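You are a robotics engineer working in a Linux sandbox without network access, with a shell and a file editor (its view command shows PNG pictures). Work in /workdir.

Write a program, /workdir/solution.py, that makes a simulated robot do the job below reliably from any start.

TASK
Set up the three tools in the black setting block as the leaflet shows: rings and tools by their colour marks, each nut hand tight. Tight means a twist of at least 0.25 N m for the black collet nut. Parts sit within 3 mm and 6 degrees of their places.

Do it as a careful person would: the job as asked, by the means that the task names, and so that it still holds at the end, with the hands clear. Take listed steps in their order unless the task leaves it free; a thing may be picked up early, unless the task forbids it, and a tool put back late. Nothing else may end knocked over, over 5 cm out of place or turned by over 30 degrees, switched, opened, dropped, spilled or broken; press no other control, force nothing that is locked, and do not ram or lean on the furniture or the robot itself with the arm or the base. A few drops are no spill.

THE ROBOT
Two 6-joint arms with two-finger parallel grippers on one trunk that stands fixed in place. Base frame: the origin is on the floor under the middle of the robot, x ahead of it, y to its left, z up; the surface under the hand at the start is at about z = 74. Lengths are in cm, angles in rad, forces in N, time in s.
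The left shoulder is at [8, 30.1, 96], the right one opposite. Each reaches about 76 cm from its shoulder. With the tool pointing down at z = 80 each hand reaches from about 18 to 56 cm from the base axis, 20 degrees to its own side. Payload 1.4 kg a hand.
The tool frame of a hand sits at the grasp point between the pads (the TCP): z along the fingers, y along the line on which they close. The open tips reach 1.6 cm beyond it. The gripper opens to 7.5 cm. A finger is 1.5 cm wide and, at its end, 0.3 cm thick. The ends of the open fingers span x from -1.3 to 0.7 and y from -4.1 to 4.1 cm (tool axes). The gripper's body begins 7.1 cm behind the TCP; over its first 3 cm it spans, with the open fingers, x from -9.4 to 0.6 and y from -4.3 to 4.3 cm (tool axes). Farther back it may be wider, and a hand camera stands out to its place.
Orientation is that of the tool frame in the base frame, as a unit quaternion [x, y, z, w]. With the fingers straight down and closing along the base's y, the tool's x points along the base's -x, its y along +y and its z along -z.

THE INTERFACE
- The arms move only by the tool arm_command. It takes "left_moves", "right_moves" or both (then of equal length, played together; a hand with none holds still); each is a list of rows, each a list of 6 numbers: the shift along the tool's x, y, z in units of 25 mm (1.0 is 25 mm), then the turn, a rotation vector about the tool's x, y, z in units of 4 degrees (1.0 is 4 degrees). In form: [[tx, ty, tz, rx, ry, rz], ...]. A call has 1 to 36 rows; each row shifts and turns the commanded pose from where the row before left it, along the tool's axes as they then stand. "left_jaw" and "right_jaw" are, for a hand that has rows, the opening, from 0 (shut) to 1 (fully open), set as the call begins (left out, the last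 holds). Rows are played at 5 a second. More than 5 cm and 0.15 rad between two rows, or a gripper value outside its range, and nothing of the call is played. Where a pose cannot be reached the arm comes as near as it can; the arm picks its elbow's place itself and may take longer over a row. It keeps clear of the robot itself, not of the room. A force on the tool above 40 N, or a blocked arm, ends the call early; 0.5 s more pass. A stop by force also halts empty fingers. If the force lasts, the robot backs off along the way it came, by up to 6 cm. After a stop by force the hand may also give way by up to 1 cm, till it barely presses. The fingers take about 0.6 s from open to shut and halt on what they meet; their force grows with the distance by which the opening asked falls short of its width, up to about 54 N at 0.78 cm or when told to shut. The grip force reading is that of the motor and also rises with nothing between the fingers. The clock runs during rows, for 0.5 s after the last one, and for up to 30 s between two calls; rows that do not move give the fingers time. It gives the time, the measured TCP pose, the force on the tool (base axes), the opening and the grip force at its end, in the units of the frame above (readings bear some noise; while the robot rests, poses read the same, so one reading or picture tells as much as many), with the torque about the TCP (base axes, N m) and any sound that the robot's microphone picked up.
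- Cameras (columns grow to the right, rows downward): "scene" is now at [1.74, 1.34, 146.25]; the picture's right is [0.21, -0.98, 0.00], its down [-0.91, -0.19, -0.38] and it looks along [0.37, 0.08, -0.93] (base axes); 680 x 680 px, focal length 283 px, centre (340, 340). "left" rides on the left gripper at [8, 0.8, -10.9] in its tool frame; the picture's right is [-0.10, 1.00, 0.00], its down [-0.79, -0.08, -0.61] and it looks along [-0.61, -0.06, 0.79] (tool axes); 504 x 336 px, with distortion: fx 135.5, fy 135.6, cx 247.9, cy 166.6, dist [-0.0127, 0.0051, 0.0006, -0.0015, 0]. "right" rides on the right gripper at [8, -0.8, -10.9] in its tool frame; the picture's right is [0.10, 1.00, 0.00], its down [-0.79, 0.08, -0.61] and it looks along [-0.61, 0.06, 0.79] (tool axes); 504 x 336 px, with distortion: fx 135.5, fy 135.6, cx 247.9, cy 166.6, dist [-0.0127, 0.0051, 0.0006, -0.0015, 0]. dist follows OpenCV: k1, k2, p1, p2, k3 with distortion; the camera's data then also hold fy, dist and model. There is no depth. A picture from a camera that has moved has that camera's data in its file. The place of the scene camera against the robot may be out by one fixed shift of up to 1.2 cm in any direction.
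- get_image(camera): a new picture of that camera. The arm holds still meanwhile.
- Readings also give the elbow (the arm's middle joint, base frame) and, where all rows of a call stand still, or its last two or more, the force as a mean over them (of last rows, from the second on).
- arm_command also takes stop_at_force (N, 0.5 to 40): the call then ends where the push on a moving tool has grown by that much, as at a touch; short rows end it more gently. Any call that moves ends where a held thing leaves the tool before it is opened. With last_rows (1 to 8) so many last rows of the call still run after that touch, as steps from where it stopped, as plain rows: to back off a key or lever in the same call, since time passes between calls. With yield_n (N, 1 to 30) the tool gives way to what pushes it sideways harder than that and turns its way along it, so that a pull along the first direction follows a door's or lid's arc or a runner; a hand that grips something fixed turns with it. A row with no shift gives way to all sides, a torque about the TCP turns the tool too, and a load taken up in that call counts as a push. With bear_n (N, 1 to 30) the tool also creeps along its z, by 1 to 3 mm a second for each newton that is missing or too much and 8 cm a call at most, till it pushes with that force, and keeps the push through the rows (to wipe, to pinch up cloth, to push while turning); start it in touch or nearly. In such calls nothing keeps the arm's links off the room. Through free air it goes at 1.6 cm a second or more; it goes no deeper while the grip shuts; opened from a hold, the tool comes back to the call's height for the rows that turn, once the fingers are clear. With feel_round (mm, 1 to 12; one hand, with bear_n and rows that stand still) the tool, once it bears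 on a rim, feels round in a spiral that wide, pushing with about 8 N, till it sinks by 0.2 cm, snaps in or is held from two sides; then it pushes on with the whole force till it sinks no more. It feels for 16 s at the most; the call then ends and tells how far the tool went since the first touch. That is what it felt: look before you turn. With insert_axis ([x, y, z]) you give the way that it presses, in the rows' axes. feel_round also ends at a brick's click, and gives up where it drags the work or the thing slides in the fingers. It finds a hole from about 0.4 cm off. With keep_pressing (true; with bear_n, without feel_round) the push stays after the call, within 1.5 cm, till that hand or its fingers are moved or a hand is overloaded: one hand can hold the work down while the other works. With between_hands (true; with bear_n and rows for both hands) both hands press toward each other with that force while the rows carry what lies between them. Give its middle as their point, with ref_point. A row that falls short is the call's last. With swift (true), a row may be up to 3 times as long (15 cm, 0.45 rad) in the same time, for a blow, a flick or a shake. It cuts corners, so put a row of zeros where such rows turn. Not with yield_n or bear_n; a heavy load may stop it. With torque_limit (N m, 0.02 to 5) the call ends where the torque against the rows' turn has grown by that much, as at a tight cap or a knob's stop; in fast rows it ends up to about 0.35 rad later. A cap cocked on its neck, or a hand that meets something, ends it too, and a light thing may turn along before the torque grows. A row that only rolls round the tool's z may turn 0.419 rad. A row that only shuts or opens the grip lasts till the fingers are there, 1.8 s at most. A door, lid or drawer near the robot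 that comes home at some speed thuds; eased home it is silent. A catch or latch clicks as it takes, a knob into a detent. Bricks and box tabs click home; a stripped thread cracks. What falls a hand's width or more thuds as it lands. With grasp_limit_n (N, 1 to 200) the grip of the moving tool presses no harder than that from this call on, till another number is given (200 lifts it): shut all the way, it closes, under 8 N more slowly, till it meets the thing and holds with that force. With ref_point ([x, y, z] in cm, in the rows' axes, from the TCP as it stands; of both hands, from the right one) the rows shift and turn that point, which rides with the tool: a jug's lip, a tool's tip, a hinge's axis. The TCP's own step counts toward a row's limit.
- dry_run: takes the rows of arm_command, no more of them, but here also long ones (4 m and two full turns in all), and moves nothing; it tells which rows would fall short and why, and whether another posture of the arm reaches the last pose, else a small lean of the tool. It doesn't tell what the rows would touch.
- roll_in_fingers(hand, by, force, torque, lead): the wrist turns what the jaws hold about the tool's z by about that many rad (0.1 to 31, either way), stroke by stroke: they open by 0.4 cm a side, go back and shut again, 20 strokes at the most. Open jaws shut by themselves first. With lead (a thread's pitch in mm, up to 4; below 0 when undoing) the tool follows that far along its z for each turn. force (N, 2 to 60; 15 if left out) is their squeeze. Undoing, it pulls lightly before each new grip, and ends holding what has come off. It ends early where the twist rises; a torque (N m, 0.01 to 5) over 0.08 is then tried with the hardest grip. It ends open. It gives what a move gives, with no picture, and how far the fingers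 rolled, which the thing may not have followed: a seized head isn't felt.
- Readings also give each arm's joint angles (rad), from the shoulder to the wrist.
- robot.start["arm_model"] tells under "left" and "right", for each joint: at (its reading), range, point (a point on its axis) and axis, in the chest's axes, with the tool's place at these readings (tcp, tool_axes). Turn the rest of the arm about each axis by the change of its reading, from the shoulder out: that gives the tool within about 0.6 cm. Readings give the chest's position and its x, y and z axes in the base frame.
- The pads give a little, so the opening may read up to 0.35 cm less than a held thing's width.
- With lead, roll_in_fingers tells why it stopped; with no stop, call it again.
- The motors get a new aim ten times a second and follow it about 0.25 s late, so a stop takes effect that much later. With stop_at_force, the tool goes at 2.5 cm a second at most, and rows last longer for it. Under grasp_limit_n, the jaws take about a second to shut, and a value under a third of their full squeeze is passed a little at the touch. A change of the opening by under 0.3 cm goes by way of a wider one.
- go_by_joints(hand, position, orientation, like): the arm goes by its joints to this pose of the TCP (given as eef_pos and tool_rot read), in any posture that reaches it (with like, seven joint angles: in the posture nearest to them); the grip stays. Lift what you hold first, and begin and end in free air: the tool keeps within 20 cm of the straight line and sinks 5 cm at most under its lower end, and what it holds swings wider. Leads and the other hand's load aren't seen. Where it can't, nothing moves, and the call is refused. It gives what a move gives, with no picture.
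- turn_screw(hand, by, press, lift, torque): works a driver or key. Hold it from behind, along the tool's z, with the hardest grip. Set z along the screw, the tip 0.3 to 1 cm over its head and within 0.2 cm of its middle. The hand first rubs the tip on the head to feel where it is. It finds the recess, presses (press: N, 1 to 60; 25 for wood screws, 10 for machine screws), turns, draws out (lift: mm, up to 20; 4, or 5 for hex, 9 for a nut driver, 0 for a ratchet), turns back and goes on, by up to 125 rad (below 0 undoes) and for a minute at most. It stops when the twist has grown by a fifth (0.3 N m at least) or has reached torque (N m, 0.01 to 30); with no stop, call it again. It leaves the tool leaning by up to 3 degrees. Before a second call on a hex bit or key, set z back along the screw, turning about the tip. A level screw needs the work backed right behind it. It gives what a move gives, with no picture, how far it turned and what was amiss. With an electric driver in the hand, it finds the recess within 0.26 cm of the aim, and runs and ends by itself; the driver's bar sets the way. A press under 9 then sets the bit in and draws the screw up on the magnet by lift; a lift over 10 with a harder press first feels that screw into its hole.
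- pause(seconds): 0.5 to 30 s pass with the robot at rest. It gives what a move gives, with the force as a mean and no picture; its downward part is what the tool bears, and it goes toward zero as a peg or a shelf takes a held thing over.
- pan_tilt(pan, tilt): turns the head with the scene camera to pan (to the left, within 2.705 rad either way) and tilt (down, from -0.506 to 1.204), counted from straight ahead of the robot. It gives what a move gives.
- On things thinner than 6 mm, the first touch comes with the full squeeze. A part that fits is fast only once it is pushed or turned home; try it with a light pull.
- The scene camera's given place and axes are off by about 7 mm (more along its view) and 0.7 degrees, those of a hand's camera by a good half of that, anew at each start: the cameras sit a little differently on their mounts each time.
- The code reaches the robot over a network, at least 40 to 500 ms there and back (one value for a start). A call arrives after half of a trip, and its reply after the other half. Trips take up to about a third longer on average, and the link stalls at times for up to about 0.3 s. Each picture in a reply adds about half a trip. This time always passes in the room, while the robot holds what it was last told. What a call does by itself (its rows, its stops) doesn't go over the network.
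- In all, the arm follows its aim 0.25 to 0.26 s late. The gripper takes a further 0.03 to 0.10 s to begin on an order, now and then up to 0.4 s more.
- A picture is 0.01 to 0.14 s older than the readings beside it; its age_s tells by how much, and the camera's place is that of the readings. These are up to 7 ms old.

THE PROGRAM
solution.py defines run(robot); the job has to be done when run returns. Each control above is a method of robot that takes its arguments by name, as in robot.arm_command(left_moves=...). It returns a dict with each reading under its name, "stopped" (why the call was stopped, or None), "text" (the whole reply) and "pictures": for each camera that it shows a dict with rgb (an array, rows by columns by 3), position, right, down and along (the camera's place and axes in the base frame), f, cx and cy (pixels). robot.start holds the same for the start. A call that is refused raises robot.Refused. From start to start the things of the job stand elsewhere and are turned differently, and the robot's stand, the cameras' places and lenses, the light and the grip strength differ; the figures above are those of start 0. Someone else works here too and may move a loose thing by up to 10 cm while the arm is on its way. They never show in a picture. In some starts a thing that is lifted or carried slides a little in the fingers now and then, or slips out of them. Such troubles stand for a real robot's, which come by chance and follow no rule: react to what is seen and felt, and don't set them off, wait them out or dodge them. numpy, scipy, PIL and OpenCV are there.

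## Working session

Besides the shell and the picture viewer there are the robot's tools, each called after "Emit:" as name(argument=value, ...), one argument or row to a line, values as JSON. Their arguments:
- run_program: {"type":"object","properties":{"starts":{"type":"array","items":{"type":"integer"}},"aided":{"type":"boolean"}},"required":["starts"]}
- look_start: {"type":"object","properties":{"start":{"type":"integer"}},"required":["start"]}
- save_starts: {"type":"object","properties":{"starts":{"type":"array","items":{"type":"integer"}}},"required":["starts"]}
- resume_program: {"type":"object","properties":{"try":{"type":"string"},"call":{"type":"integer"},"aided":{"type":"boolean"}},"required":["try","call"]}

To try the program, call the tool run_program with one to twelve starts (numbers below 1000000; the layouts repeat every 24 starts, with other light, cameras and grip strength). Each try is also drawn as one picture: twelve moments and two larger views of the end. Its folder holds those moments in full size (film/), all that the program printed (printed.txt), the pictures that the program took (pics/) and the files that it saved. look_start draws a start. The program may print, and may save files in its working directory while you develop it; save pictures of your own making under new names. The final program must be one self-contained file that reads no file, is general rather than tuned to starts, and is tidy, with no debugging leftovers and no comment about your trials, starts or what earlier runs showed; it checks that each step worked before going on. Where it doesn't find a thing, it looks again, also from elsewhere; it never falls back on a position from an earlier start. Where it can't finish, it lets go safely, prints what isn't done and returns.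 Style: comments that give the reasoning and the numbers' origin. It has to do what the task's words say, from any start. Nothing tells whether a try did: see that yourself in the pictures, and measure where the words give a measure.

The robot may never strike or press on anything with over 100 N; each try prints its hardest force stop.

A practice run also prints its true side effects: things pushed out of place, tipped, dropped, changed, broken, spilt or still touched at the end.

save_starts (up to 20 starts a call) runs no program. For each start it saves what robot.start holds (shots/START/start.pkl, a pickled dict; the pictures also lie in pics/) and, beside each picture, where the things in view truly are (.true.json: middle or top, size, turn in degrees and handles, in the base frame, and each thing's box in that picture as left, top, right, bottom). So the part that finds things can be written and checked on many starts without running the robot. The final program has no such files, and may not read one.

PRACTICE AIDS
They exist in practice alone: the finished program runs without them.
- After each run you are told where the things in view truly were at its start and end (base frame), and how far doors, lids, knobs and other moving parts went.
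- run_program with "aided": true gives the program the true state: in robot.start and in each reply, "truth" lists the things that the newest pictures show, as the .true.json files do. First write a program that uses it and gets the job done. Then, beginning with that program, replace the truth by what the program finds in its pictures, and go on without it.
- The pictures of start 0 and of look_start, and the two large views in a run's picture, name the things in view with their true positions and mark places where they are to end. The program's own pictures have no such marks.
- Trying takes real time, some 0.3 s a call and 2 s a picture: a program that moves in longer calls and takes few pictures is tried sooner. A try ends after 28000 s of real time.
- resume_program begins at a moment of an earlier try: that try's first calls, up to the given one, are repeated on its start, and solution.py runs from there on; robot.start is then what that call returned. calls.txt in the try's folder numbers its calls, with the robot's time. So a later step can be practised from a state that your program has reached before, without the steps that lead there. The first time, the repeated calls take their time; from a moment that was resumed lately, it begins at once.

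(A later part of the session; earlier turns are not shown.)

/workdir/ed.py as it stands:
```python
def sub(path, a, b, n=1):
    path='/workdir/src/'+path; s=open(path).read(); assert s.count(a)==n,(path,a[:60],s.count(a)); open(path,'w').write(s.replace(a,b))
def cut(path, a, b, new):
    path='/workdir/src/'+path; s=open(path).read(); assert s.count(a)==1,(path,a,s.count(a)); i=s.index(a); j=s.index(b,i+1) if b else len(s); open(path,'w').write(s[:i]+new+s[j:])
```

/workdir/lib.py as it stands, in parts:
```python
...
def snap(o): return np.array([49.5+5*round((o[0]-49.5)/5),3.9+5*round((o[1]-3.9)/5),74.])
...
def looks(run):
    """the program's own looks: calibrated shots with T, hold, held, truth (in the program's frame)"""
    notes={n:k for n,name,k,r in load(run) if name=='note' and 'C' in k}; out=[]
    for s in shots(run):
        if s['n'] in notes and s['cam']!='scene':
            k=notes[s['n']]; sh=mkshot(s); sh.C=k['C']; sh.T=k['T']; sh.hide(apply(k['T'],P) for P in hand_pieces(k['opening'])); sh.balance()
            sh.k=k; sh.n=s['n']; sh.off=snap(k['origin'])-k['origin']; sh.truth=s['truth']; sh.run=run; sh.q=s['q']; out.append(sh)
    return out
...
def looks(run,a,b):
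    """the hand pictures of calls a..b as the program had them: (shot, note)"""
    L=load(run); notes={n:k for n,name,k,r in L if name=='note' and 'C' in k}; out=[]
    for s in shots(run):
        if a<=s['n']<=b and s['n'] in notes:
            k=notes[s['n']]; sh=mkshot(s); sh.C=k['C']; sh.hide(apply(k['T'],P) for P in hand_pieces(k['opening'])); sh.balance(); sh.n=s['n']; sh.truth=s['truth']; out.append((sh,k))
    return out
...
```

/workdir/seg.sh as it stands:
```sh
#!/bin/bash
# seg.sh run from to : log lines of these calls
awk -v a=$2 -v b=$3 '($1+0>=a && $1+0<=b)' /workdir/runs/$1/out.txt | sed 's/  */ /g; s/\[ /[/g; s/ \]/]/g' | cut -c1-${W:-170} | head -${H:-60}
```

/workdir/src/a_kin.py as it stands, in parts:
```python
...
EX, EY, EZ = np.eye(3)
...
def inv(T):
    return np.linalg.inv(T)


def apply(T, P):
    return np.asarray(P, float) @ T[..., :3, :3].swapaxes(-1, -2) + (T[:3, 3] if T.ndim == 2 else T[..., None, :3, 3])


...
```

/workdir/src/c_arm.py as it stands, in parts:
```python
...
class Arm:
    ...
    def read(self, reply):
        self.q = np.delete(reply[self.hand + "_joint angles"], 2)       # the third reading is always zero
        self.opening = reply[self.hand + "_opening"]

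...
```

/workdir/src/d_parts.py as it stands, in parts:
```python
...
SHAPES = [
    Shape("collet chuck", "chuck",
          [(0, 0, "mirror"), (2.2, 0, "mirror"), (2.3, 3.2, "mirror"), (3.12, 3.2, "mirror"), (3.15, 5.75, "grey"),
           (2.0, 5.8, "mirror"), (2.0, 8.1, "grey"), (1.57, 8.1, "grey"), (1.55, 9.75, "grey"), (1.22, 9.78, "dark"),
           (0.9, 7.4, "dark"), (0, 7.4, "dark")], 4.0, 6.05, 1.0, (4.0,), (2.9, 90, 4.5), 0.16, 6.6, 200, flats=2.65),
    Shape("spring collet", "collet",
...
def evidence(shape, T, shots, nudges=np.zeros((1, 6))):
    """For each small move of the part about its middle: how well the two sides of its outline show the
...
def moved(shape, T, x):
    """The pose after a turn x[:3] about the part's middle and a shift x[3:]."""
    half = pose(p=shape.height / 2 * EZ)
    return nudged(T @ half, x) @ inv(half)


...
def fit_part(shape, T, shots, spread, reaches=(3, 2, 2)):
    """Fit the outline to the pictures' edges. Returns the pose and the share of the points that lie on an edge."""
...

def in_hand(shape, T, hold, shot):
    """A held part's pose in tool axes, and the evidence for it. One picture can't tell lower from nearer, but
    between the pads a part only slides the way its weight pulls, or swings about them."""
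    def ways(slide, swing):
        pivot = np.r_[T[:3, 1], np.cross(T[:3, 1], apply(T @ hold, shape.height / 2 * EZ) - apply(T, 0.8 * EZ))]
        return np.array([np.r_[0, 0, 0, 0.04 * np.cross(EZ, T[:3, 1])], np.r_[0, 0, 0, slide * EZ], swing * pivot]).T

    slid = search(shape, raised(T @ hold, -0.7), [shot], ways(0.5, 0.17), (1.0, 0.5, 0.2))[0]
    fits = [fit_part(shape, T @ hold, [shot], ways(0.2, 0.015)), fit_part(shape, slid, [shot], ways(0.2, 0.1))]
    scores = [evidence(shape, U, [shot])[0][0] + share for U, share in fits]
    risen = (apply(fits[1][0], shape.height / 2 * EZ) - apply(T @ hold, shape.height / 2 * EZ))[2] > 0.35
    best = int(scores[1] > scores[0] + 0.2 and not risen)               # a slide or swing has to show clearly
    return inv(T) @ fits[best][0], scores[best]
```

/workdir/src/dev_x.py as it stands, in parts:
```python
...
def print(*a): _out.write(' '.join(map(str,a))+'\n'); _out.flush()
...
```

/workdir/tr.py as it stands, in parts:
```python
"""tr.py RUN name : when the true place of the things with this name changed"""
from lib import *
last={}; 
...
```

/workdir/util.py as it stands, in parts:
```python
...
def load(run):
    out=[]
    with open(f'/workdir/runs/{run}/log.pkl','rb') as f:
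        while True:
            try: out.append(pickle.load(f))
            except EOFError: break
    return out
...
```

```bash
cd /workdir; cat > t59.py <<'E'
"""collect in-hand pictures"""
from lib import *
D=[]
for run in sorted(os.listdir('runs')):
    if not '023'<=run<'028': continue
    for sh,k in looks(run,0,9999):
        if not k['held']: continue
        s=next(s for s in SHAPES if s.name==k['held']); off=snap(k['origin'])-k['origin']; m=apply(k['T']@k['hold'],s.height/2*EZ)+off
        t=min(sh.truth,key=lambda t:np.linalg.norm(t['centre']-m)); sh.image=sh.image.astype('f2'); sh.softened={}; sh.truth=None
        D.append((run[:3]+'_'+run[9:],sh.n,k['held'],k['T'],k['hold'],sh,t['centre']-off))
pickle.dump(D,open('tmp/held.pkl','wb')); print(len(D))
E
sed -i 's/^from lib import \*/exec(open("lib.py").read())/' t59.py; python3 t59.py
python3 - <<'E'
from ed import *
cut('d_parts.py','def in_hand(',None,'''def in_hand(shape, T, hold, shot):
    """A held part's pose in tool axes, and the evidence for it. One picture can't tell lower from nearer, but
    between the pads a part only slides the way its weight pulls."""
    ahead = np.cross(EZ, T[:3, 1])
    slides = np.array([np.r_[0, 0, 0, x * ahead - z * EZ] for z in np.arange(0.3, 0.3 * shape.height, 0.1) for x in (-0.1, 0, 0.1)])
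    slid = moved(shape, T @ hold, slides[np.argmax(evidence(shape, T @ hold, [shot], slides)[0])])
    spread = np.array([np.r_[0, 0, 0, 0.04 * ahead], np.r_[0, 0, 0, 0.2 * EZ], np.r_[0.015 * T[:3, 1], 0, 0, 0]]).T
    fits = [fit_part(shape, U, [shot], spread) for U in (T @ hold, slid)]
    scores = [evidence(shape, U, [shot])[0][0] + share for U, share in fits]
    best = int(scores[1] > max(scores[0] + 0.2, 0.8))                   # a slide has to show clearly
    return inv(T) @ fits[best][0], scores[best]
''') if 0 else None
print(open('ed.py').read())
E
```

```text
243
def sub(path, a, b, n=1):
    path='/workdir/src/'+path; s=open(path).read(); assert s.count(a)==n,(path,a[:60],s.count(a)); open(path,'w').write(s.replace(a,b))
def cut(path, a, b, new):
    path='/workdir/src/'+path; s=open(path).read(); assert s.count(a)==1,(path,a,s.count(a)); i=s.index(a); j=s.index(b,i+1) if b else len(s); open(path,'w').write(s[:i]+new+s[j:])
```

```bash
cd /workdir; python3 - <<'E'
from ed import *
cut('d_parts.py','def in_hand(',None,'''def in_hand(shape, T, hold, shot):
    """A held part's pose in tool axes, and the evidence for it. One picture can't tell lower from nearer, but
    between the pads a part only slides the way its weight pulls."""
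    ahead = np.cross(EZ, T[:3, 1])
    slides = np.array([np.r_[0, 0, 0, x * ahead - z * EZ] for z in np.arange(0.3, 0.4 + 0.3 * shape.height, 0.1) for x in (-0.1, 0, 0.1)])
    slid = moved(shape, T @ hold, slides[np.argmax(evidence(shape, T @ hold, [shot], slides)[0])])
    spread = np.array([np.r_[0, 0, 0, 0.04 * ahead], np.r_[0, 0, 0, 0.2 * EZ], np.r_[0.015 * T[:3, 1], 0, 0, 0]]).T
    fits = [fit_part(shape, U, [shot], spread) for U in (T @ hold, slid)]
    scores = [evidence(shape, U, [shot])[0][0] + share for U, share in fits]
    best = int(scores[1] > max(scores[0] + 0.2, 0.8))                   # a slide has to show clearly
    in_hand.scores = scores
    return inv(T) @ fits[best][0], scores[best]
''')
E
cat > t60.py <<'E'
exec(open("lib.py").read())
np.set_printoptions(precision=2); E={}
for run,n,name,T,hold,sh,c in pickle.load(open('tmp/held.pkl','rb')):
    if run in('023_79',): continue
    s=next(s for s in SHAPES if s.name==name); sh.image=sh.image.astype('f4'); H,sc=in_hand(s,T,hold,sh); mid=lambda H:apply(T@H,s.height/2*EZ); e0,e=c-mid(hold),c-mid(H)
    E.setdefault(s.step,[]).append(np.r_[np.hypot(*e0[:2]),abs(e0[2]),np.hypot(*e[:2]),abs(e[2])])
    if abs(e[2])>.35 or abs(e0[2])>.4 or in_hand.scores[1]>in_hand.scores[0]+.1: print(run,n,name,np.array(in_hand.scores),'before',e0,'after',e)
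    sh.image=sh.materials=None
for k,v in E.items(): print(k,len(v),np.percentile(v,50,axis=0),np.percentile(v,90,axis=0))
E
python3 t60.py
```

```text
023_72 111 green ring [1.48 1.61] before [ 0.08 -0.04  0.07] after [ 0.07 -0.04  0.06]
023_72 150 red ring [0.54 1.64] before [ 0.05  0.07 -0.93] after [0.14 0.07 0.  ]
023_72 252 collet nut [1.61 1.84] before [0.   0.07 0.03] after [-0.11  0.07  0.2 ]
023_73 127 yellow ring [1.3 1.4] before [-0.07  0.04  0.04] after [-0.07  0.04  0.22]
023_73 183 spring collet [0.63 0.87] before [ 0.29  0.15 -0.16] after [0.21 0.09 0.02]
023_73 283 collet nut [1.53 1.69] before [ 0.04 -0.08  0.11] after [ 0.03 -0.07  0.11]
023_77 134 red ring [1.42 1.55] before [ 0.1  -0.05  0.02] after [ 0.09 -0.05  0.02]
023_77 177 green ring [1.16 1.26] before [ 0.17 -0.15 -0.19] after [ 0.17 -0.15 -0.12]
023_77 414 collet nut [1.07 1.42] before [ 0.04 -0.06 -0.1 ] after [-0.06 -0.09  0.11]
023_80 56 collet chuck [0.95 1.08] before [ 0.07  0.19 -0.26] after [ 0.06  0.22 -0.24]
023_80 158 red ring [1.36 1.46] before [ 0.11 -0.02 -0.05] after [ 0.11 -0.01  0.01]
023_80 330 collet nut [1.46 1.71] before [-0.02  0.    0.06] after [-0.13 -0.02  0.21]
023_88 274 collet nut [1.46 1.66] before [-0.01 -0.07 -0.  ] after [-0.01 -0.07  0.08]
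023_94 117 collet chuck [0.91 1.03] before [ 0.05 -0.23 -0.35] after [ 0.05 -0.22 -0.18]
026_120 105 collet chuck [0.61 0.45] before [-0.34  0.67 -0.76] after [-0.34  0.66 -0.96]
026_123 66 collet chuck [0.94 1.08] before [ 0.33  0.02 -0.15] after [ 0.29  0.02 -0.12]
026_123 126 collet chuck [0.42 0.41] before [ 0.21  0.58 -0.64] after [ 0.2   0.57 -0.68]
026_128 160 collet chuck [0.36 0.55] before [-0.16  0.53 -0.32] after [-0.16  0.53 -0.32]
026_128 180 collet chuck [0.4  1.13] before [ 0.07 -0.07 -0.79] after [ 0.14 -0.08 -0.04]
027_150 80 collet chuck [0.3  0.76] before [ 0.05  0.04 -0.23] after [ 0.06  0.04 -0.15]
027_150 130 yellow ring [1.12 1.33] before [-0.06  0.03 -0.08] after [-0.16  0.07  0.28]
027_150 237 collet nut [1.33 1.57] before [-0.01 -0.02  0.1 ] after [-0.12  0.    0.27]
027_150 297 collet nut [1.44 1.68] before [ 0.05 -0.02  0.06] after [-0.06  0.02  0.21]
027_150 360 collet nut [1.46 1.62] before [-0.28 -0.19 -0.06] after [-0.28 -0.19  0.08]
027_153 68 collet chuck [0.94 1.07] before [ 0.11  0.06 -0.03] after [0.09 0.07 0.06]
027_153 329 collet nut [1.61 1.75] before [ 0.06 -0.01 -0.05] after [ 0.06 -0.01  0.05]
027_154 74 collet chuck [0.63 0.75] before [ 0.08 -0.01 -0.14] after [ 0.07 -0.    0.03]
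027_154 234 spring collet [1.02 1.24] before [ 0.15  0.07 -0.1 ] after [0.06 0.12 0.16]
027_154 270 collet nut [1.6 1.7] before [ 0.05 -0.    0.04] after [ 0.04 -0.    0.09]
027_154 342 collet nut [1.09 1.24] before [ 0.24 -0.07 -0.04] after [ 0.24 -0.06 -0.02]
027_156 122 collet chuck [0.08 0.44] before [ 0.06 -0.37 -0.18] after [ 0.06 -0.35 -0.17]
027_156 126 collet chuck [0.45 0.42] before [0.17 0.31 1.54] after [0.18 0.32 1.53]
027_156 163 collet chuck [0.18 0.31] before [ 0.02 -0.37 -0.16] after [ 0.02 -0.35 -0.14]
027_156 166 collet chuck [0.39 0.34] before [0.01 0.06 1.22] after [0.01 0.06 1.25]
027_156 169 collet chuck [0.48 0.33] before [ 0.01 -0.14  2.3 ] after [ 0.01 -0.15  2.25]
027_156 742 countersink [0.57 0.88] before [ 0.16  0.09 -0.26] after [0.08 0.05 0.28]
027_157 279 collet nut [1.37 1.54] before [ 0.14  0.07 -0.16] after [ 0.14  0.07 -0.03]
027_157 347 collet nut [1.21 1.43] before [ 0.05 -0.05 -0.09] after [-0.05 -0.08  0.15]
027_158 460 collet nut [1.45 1.57] before [-0.03  0.05  0.07] after [-0.03  0.05  0.16]
027_158 588 twist drill [0.62 1.18] before [-0.07 -0.01 -2.61] after [-0.15 -0.07  0.18]
027_159 119 collet chuck [0.29 1.16] before [ 0.19  0.08 -0.33] after [0.09 0.12 0.14]
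027_161 33 collet chuck [0.51 1.15] before [ 0.12  0.05 -0.46] after [0.   0.05 0.04]
027_161 73 collet chuck [0.33 0.47] before [ 0.44  0.21 -0.38] after [ 0.43  0.2  -0.35]
027_161 108 green ring [1.4  1.51] before [ 0.24 -0.1  -0.16] after [ 0.24 -0.1  -0.01]
027_161 253 collet nut [0.8  1.53] before [ 0.12 -0.07 -0.51] after [ 0.01 -0.05  0.05]
ring 43 [0.09 0.05 0.1  0.08] [0.19 0.16 0.19 0.17]
chuck 66 [0.15 0.13 0.13 0.09] [0.37 0.42 0.36 0.29]
collet 43 [0.08 0.08 0.08 0.08] [0.19 0.17 0.19 0.16]
nut 40 [0.07 0.05 0.07 0.09] [0.16 0.13 0.17 0.16]
tool 46 [0.11 0.08 0.11 0.06] [0.26 0.22 0.26 0.18]
```

```bash
cd /workdir; python3 - <<'E'
from ed import *
cut('d_parts.py','    ahead = np.cross(EZ, T[:3, 1])','    fits = [fit_part(shape, U','''    slides = np.outer(np.arange(0.4, 0.5 + 0.3 * shape.height, 0.1), np.r_[0, 0, 0, -EZ])
    slid = moved(shape, T @ hold, slides[np.argmax(evidence(shape, T @ hold, [shot], slides)[0])])
    spread = np.array([np.r_[0, 0, 0, 0.04 * np.cross(EZ, T[:3, 1])], np.r_[0, 0, 0, 0.2 * EZ], np.r_[0.015 * T[:3, 1], 0, 0, 0]]).T
''')
sub('d_parts.py','max(scores[0] + 0.2, 0.8))  ','max(scores[0] + 0.35, 0.9)) ')
E
sed -i 's/+.1: print/+.3: print/' t60.py; python3 t60.py
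```

```text
023_72 150 red ring [0.54 1.72] before [ 0.05  0.07 -0.93] after [0.04 0.07 0.09]
026_120 105 collet chuck [0.61 0.37] before [-0.34  0.67 -0.76] after [-0.34  0.66 -0.96]
026_123 126 collet chuck [0.42 0.38] before [ 0.21  0.58 -0.64] after [ 0.2   0.57 -0.68]
026_128 180 collet chuck [0.4 1.2] before [ 0.07 -0.07 -0.79] after [ 0.06 -0.07  0.02]
027_150 80 collet chuck [0.3  0.76] before [ 0.05  0.04 -0.23] after [ 0.06  0.04 -0.15]
027_156 126 collet chuck [0.45 0.47] before [0.17 0.31 1.54] after [0.18 0.32 1.53]
027_156 166 collet chuck [0.39 0.4 ] before [0.01 0.06 1.22] after [0.01 0.06 1.25]
027_156 169 collet chuck [0.48 0.33] before [ 0.01 -0.14  2.3 ] after [ 0.01 -0.15  2.25]
027_156 742 countersink [0.57 0.82] before [ 0.16  0.09 -0.26] after [ 0.16  0.09 -0.37]
027_158 588 twist drill [0.62 1.25] before [-0.07 -0.01 -2.61] after [-0.07 -0.01  0.15]
027_159 119 collet chuck [0.29 1.1 ] before [ 0.19  0.08 -0.33] after [0.19 0.08 0.11]
027_161 33 collet chuck [0.51 1.12] before [ 0.12  0.05 -0.46] after [ 0.09  0.05 -0.02]
027_161 73 collet chuck [0.33 0.47] before [ 0.44  0.21 -0.38] after [ 0.43  0.2  -0.35]
027_161 253 collet nut [0.8  1.34] before [ 0.12 -0.07 -0.51] after [ 0.11 -0.07 -0.03]
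ring 43 [0.09 0.05 0.09 0.09] [0.19 0.16 0.19 0.17]
chuck 66 [0.15 0.13 0.13 0.09] [0.37 0.42 0.36 0.29]
collet 43 [0.08 0.08 0.08 0.08] [0.19 0.17 0.2  0.16]
nut 40 [0.07 0.05 0.07 0.09] [0.16 0.13 0.17 0.15]
tool 46 [0.11 0.08 0.11 0.06] [0.26 0.22 0.26 0.18]
```

```bash
cd /workdir; H=60 W=150 ./seg.sh 027_start161 296 500 | grep -v "crept\|locate\|down cmd" | head -60
```

```text
 297 659.1 turn Mz 0.01 op 4.05 head 70 F [-3.6 1.1 0.2] true-est [-0.08 -0.08 1.82] tilt 0/147
 298 661.0 ## stopped in row 4 (left hand): the torque grew by the amount asked; the commanded pose is now the measured one
 298 661.0 turn Mz -0.02 op 4.05 head 47 F [-3.4 1. -2.2] true-est [0.01 0.03 1.84] tilt 0/147
 299 662.3 turn Mz -0.07 op 4.05 head 51 F [-5. 3. -0.3] true-est [-0.07 -0.08 1.79] tilt 0/147
 301 666.9 turn Mz 0.05 op 4.06 head 9 F [2.8 -1.2 0.2] true-est [-0.24 0.04 2.04] tilt 0/147
 302 668.0 turn Mz 0.12 op 4.06 head 7 F [1.5 0. 0.2] true-est [-0.19 0.06 2.16] tilt 1/147
 303 669.2 turn Mz 0.13 op 4.06 head 4 F [2.8 -1.8 -2.2] true-est [-0.3 0.14 2.09] tilt 1/147
 304 670.3 turn Mz 0.33 op 4.06 head 3 F [4.8 -2.3 -0.5] true-est [-0.17 0.04 2.13] tilt 1/147
 305 671.5 turn Mz 0.44 op 4.06 head 0 F [5.1 -0.7 -0.7] true-est [-0.26 0.04 2.06] tilt 1/147
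 306 672.7 turn Mz 0.52 op 4.06 head -2 F [4.4 -1.8 0.1] true-est [-0.22 0.05 2.13] tilt 1/147
 307 673.8 turn Mz 0.62 op 4.06 head -5 F [2.1 -1.8 -2.4] true-est [-0.25 0.01 2.12] tilt 1/147
 308 675.4 turn Mz -0.08 op 4.06 head -2 F [1. 0.4 1.7] true-est [-0.26 0.02 2.08] tilt 0/147
 312 681.4 TIGHT after 1470 true-est [-0.1 0. -0.] tilt 0/0
 312 681.4 FETCH collet nut [42.44 9.77 74.] left lean 25 head -30 cost 0.0 -> yellow 
 315 688.0 seen score 2.81 moved [-0.07 0.01 0.] true-est [0.03 0.02 0.05] tilt 0/0
 316 690.2 at grasp [-0.1 -0. -0.13]
 318 695.1 lifted op 4.10 true-est [0.08 0.03 0.] tilt 0/0
 321 701.1 inhand score 1.74 d [0. -0. -0.01] swing 0.3 true-est [0.05 -0.01 0.05] tilt 0/0
 330 717.6 PUT true-est [-0.1 0. -0.2] tilt 0/0
 331 717.6 standing collet nut dz -0.44 score 0.86
 331 717.6 TIGHTEN yellow
 331 717.6 stroke left [42. 60. -90.]
 335 725.4 turn Mz 0.09 op 4.06 head -1 F [-3.6 0.4 0.5] true-est [-0.08 -0.05 2.19] tilt 0/138
 336 729.0 turn Mz 0.05 op 4.08 head -90 F [0.9 -0.4 -0.2] true-est [1.24 -0.11 3.52] tilt 0/139
 338 736.3 turn Mz 0.07 op 4.08 head 60 F [7.9 -4.8 4.6] true-est [-0.26 -0.12 1.91] tilt 0/137
 339 741.6 turn Mz 0.03 op 4.06 head -90 F [1.1 -1.5 -0.6] true-est [0.49 0.19 2.69] tilt 0/139
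 341 749.0 turn Mz -0.04 op 3.82 head 60 F [0. 0. 2.1] true-est [-0.32 -0.22 0.68] tilt 0/137
 342 754.5 turn Mz 0.05 op 3.78 head -90 F [2. -0.7 -0.7] true-est [1.26 0.16 2.26] tilt 1/139
 344 761.9 turn Mz 0.00 op 3.58 head 60 F [5.9 -3.7 1.5] true-est [-1.58 0.56 0.64] tilt 0/137
 344 761.9 WITHDRAW head pan, tilt: [-0.002, 0.998] []
 366 797.6 SURVEY origin [54.2 14. 74.] lacking [] lying [] cpu 25 mem 374
 366 797.6 TIGHTEN yellow
 366 797.6 stroke left [42. 60. -90.]
 371 815.5 turn Mz 0.06 op 4.06 head -1 F [-4.5 0.1 -1.1] true-est [-0.02 0.01 1.57] tilt 0/138
 372 819.1 turn Mz 0.02 op 4.06 head -89 F [6.5 -0.3 4.5] true-est [1.29 -0.15 2.95] tilt 1/139
 374 826.6 turn Mz 0.04 op 4.06 head 60 F [3.3 -2.4 2.6] true-est [-0.23 -0.22 2.08] tilt 0/138
 375 832.5 turn Mz 0.05 op 4.06 head -90 F [8.8 -2.4 0.1] true-est [0.39 0.14 2.63] tilt 0/139
 377 839.8 turn Mz -0.03 op 3.55 head 60 F [2.8 -0.8 1.5] true-est [-1.32 0.36 0.3] tilt 0/137
 377 839.8 WITHDRAW head pan, tilt: [-0.002, 0.998] []
 399 875.7 SURVEY origin [54.2 14. 74.] lacking [] lying [] cpu 28 mem 374
 399 875.7 TIGHTEN yellow
 399 875.7 stroke left [42. 60. -90.]
 404 893.0 turn Mz 0.04 op 4.05 head -1 F [-2.6 0.1 0.3] true-est [0.3 0.05 1.9] tilt 0/138
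 405 896.6 turn Mz 0.04 op 4.05 head -90 F [2.9 1.3 1.6] true-est [1.56 -0.47 3.63] tilt 1/140
 407 903.9 turn Mz 0.04 op 4.05 head 60 F [3.1 -2.1 1.9] true-est [-0.32 -0.09 1.89] tilt 1/138
 408 910.4 turn Mz 0.04 op 4.05 head -90 F [-4. 0.2 -1.2] true-est [1.13 -0.05 3.19] tilt 1/139
 410 917.7 turn Mz -0.02 op 3.81 head 60 F [2.1 0.1 3.2] true-est [-0.33 -0.08 0.55] tilt 0/137
 411 923.7 turn Mz 0.10 op 3.79 head -90 F [-1.8 -0.1 0.1] true-est [0.95 0.17 1.84] tilt 1/139
 413 931.0 turn Mz -0.01 op 3.58 head 60 F [4. -2.1 2.1] true-est [-1.11 0.38 0.01] tilt 0/137
 413 931.0 WITHDRAW head pan, tilt: [-0.002, 0.998] []
 435 966.2 SURVEY origin [54.2 14. 74.] lacking [] lying [] cpu 31 mem 374
 435 966.2 TIGHTEN yellow
 435 966.2 stroke left [42. 60. -90.]
 440 983.3 turn Mz 0.05 op 3.58 head -1 F [-3. 0.3 -0.8] true-est [-1.04 0.25 0.11] tilt 0/136
 440 983.3 WITHDRAW head pan, tilt: [-0.002, 0.998] []
```

```bash
cd /workdir && ls src && wc -l src/[a-h]_*.py && cat mk.sh && cat src/a_kin.py
```

```text
a_kin.py
b_see.py
c_arm.py
d_parts.py
dev_log.py
dev_x.py
e_bench.py
exp1.py
exp10.py
exp11.py
exp12.py
exp13.py
exp14.py
exp2.py
exp3.py
exp4.py
exp5.py
exp6.py
exp7.py
exp8.py
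exp9.py
f_plan.py
g_rig.py
h_job.py
  135 src/a_kin.py
  246 src/b_see.py
  207 src/c_arm.py
  279 src/d_parts.py
  219 src/e_bench.py
  297 src/f_plan.py
  182 src/g_rig.py
  284 src/h_job.py
 1849 total
#!/bin/bash
cd /workdir; cat src/[a-h]_*.py src/dev_log.py src/dev_x.py "$@" > solution.py; python3 -c "import ast;ast.parse(open('solution.py').read())"
"""Set up three tools in the setting block as the leaflet shows: chucks, rings, collets, nuts, tools.

The arms read a few degrees off, so the block itself serves as the measure: each picture is fitted to its
edges, and the arms' errors are worked out from those fits. All poses are 4 x 4 matrices in that
corrected frame (cm, rad); most functions also take stacks of them.
"""
import cv2
import numpy as np
from scipy.optimize import linear_sum_assignment
from scipy.spatial.transform import Rotation

HANDS = ("left", "right")
SIDE = {"left": 1.0, "right": -1.0}
EX, EY, EZ = np.eye(3)
TABLE = 74.0


class Trouble(Exception):
    """A step could not be done as planned."""


# ---------------------------------------------------------------------------------------------
# Poses and kinematics

def unit(v):
    return v / np.maximum(np.linalg.norm(v, axis=-1, keepdims=True), 1e-9)


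def rot(v):
    return cv2.Rodrigues(np.asarray(v, float))[0]


def rotvec(R):
    return Rotation.from_matrix(R).as_rotvec()


def about(axis, angle):
    """The turn about the x, y or z axis (0, 1, 2)."""
    R, i, j = np.zeros(np.shape(angle) + (3, 3)), (axis + 1) % 3, (axis + 2) % 3
    c, s = np.cos(angle), np.sin(angle)
    R[..., axis, axis], R[..., i, i], R[..., j, j], R[..., j, i], R[..., i, j] = 1, c, c, s, -s
    return R


def pose(R=np.eye(3), p=np.zeros(3)):
    T = np.zeros(np.broadcast_shapes(np.shape(R)[:-2], np.shape(p)[:-1]) + (4, 4))
    T[..., :3, :3], T[..., :3, 3], T[..., 3, 3] = R, p, 1
    return T


def inv(T):
    return np.linalg.inv(T)


def apply(T, P):
    return np.asarray(P, float) @ T[..., :3, :3].swapaxes(-1, -2) + (T[:3, 3] if T.ndim == 2 else T[..., None, :3, 3])


def shifted(T, by):
    return pose(T[..., :3, :3], T[..., :3, 3] + by)


def raised(T, height):
    return shifted(T, np.multiply.outer(height, EZ))


def spun(T, angle):
    """The pose turned about its own z."""
    return T @ pose(about(2, angle))


def nudged(T, x):
    """The pose turned about its own origin by x[:3] and shifted by x[3:], both in the outer frame."""
    return pose(rot(x[:3]) @ T[..., :3, :3], T[..., :3, 3] + x[3:])


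def difference(A, B):
    """The nudge that takes pose B to pose A."""
    return np.r_[rotvec(A[:3, :3] @ B[:3, :3].T), A[:3, 3] - B[:3, 3]]


def attitude(heading, lean):
    """Tool axes with the closing line level and the fingers leaning out toward the heading."""
    return about(2, heading) @ about(1, np.pi - lean)


# The arm's links and joint ranges, from robot.start["arm_model"]. The TCP lies CRANK off the roll axis.
UPPER, FORE, FORE_RISE = 26.4, np.hypot(24.5, 6.0), np.arctan2(6.0, 24.5)
WRIST, HAND, CRANK = 7.4, 16.63, 4.4
SHOULDER = {hand: np.array([6.0, 30.0 * SIDE[hand], 96.0]) for hand in HANDS}
Q_LOW = np.array([-2.583, -1.536, 0.035, -1.536, 0.035, -2.059])
Q_HIGH = np.array([3.019, 2.059, 3.054, 1.536, 3.107, 2.059])


def chain(hand, q):
    """Points and axes of the six joints, and the tool's pose."""
    s, q = SIDE[hand], np.moveaxis(q, -1, 0)
    R1 = about(2, -s * q[0])
    p2 = SHOULDER[hand] + 2.0 * R1[..., 0]
    p3 = p2 + UPPER * (R1 @ about(1, q[1]))[..., 2]
    p4 = p3 + FORE * (R1 @ about(1, q[1] + q[2] - np.pi / 2 - FORE_RISE))[..., 0]
    R4 = R1 @ about(1, q[1] + q[2] + q[3] - np.pi / 2)
    p5 = p4 + WRIST * R4[..., 0]
    R5 = R4 @ about(2, s * (q[4] - np.pi / 2))
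    R = R5 @ about(0, -s * q[5]) @ about(1, np.pi / 2)
    points = np.array([p2 - 2.0 * R1[..., 0], p2, p3, p4, p5, p5])
    axes = np.array([-s * R1[..., 2], R1[..., 1], R1[..., 1], R1[..., 1], s * R4[..., 2], -s * R5[..., 0]])
    return points, axes, pose(R, p5 + HAND * R[..., 2] + CRANK * R[..., 0])


def forward(hand, q):
    return chain(hand, q)[2]


def inverse(hand, T):
    """Joint angles for a tool pose, with the elbow up; NaN beyond the arm's length."""
    s, R = SIDE[hand], T[..., :3, :3]
    x, y, z = np.moveaxis(T[..., :3, 3] - HAND * R[..., 2] - CRANK * R[..., 0] - SHOULDER[hand], -1, 0)
    heading = np.arctan2(y, x)
    L = about(2, -heading) @ R
    swing, pitch = np.arcsin(np.clip(L[..., 1, 2], -1, 1)), np.arctan2(-L[..., 2, 2], L[..., 0, 2])
    r, h = np.hypot(x, y) - 2.0 - WRIST * np.cos(pitch), z + WRIST * np.sin(pitch)
    c = (r * r + h * h - UPPER ** 2 - FORE ** 2) / (2 * UPPER * FORE)
    bend = np.arccos(np.where(np.abs(c) <= 1, c, np.nan))
    lift, elbow = np.arctan2(r, h) - np.arctan2(FORE * np.sin(bend), UPPER + FORE * c), bend + FORE_RISE
    X = about(2, -swing) @ about(1, -pitch) @ L
    return np.stack([-s * heading, lift, elbow, pitch + np.pi / 2 - lift - elbow,
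                     np.pi / 2 + s * swing, -s * np.arctan2(X[..., 2, 1], X[..., 1, 1])], axis=-1)


def leeway(q):
    """How far a posture is from the nearest joint's end or a straight elbow (rad); negative where out of reach."""
    low = np.maximum(Q_LOW, (-9, -9, FORE_RISE + 0.15, -9, 0.25, -9))   # the wrist, too, whips round near its ends
    high = np.minimum(Q_HIGH, (9, 9, 2.65, 9, np.pi - 0.25, 9))         # folded further, the arm meets its shoulder
    return np.nan_to_num(np.minimum(q - low, high - q).min(axis=-1), nan=-1.0)
```

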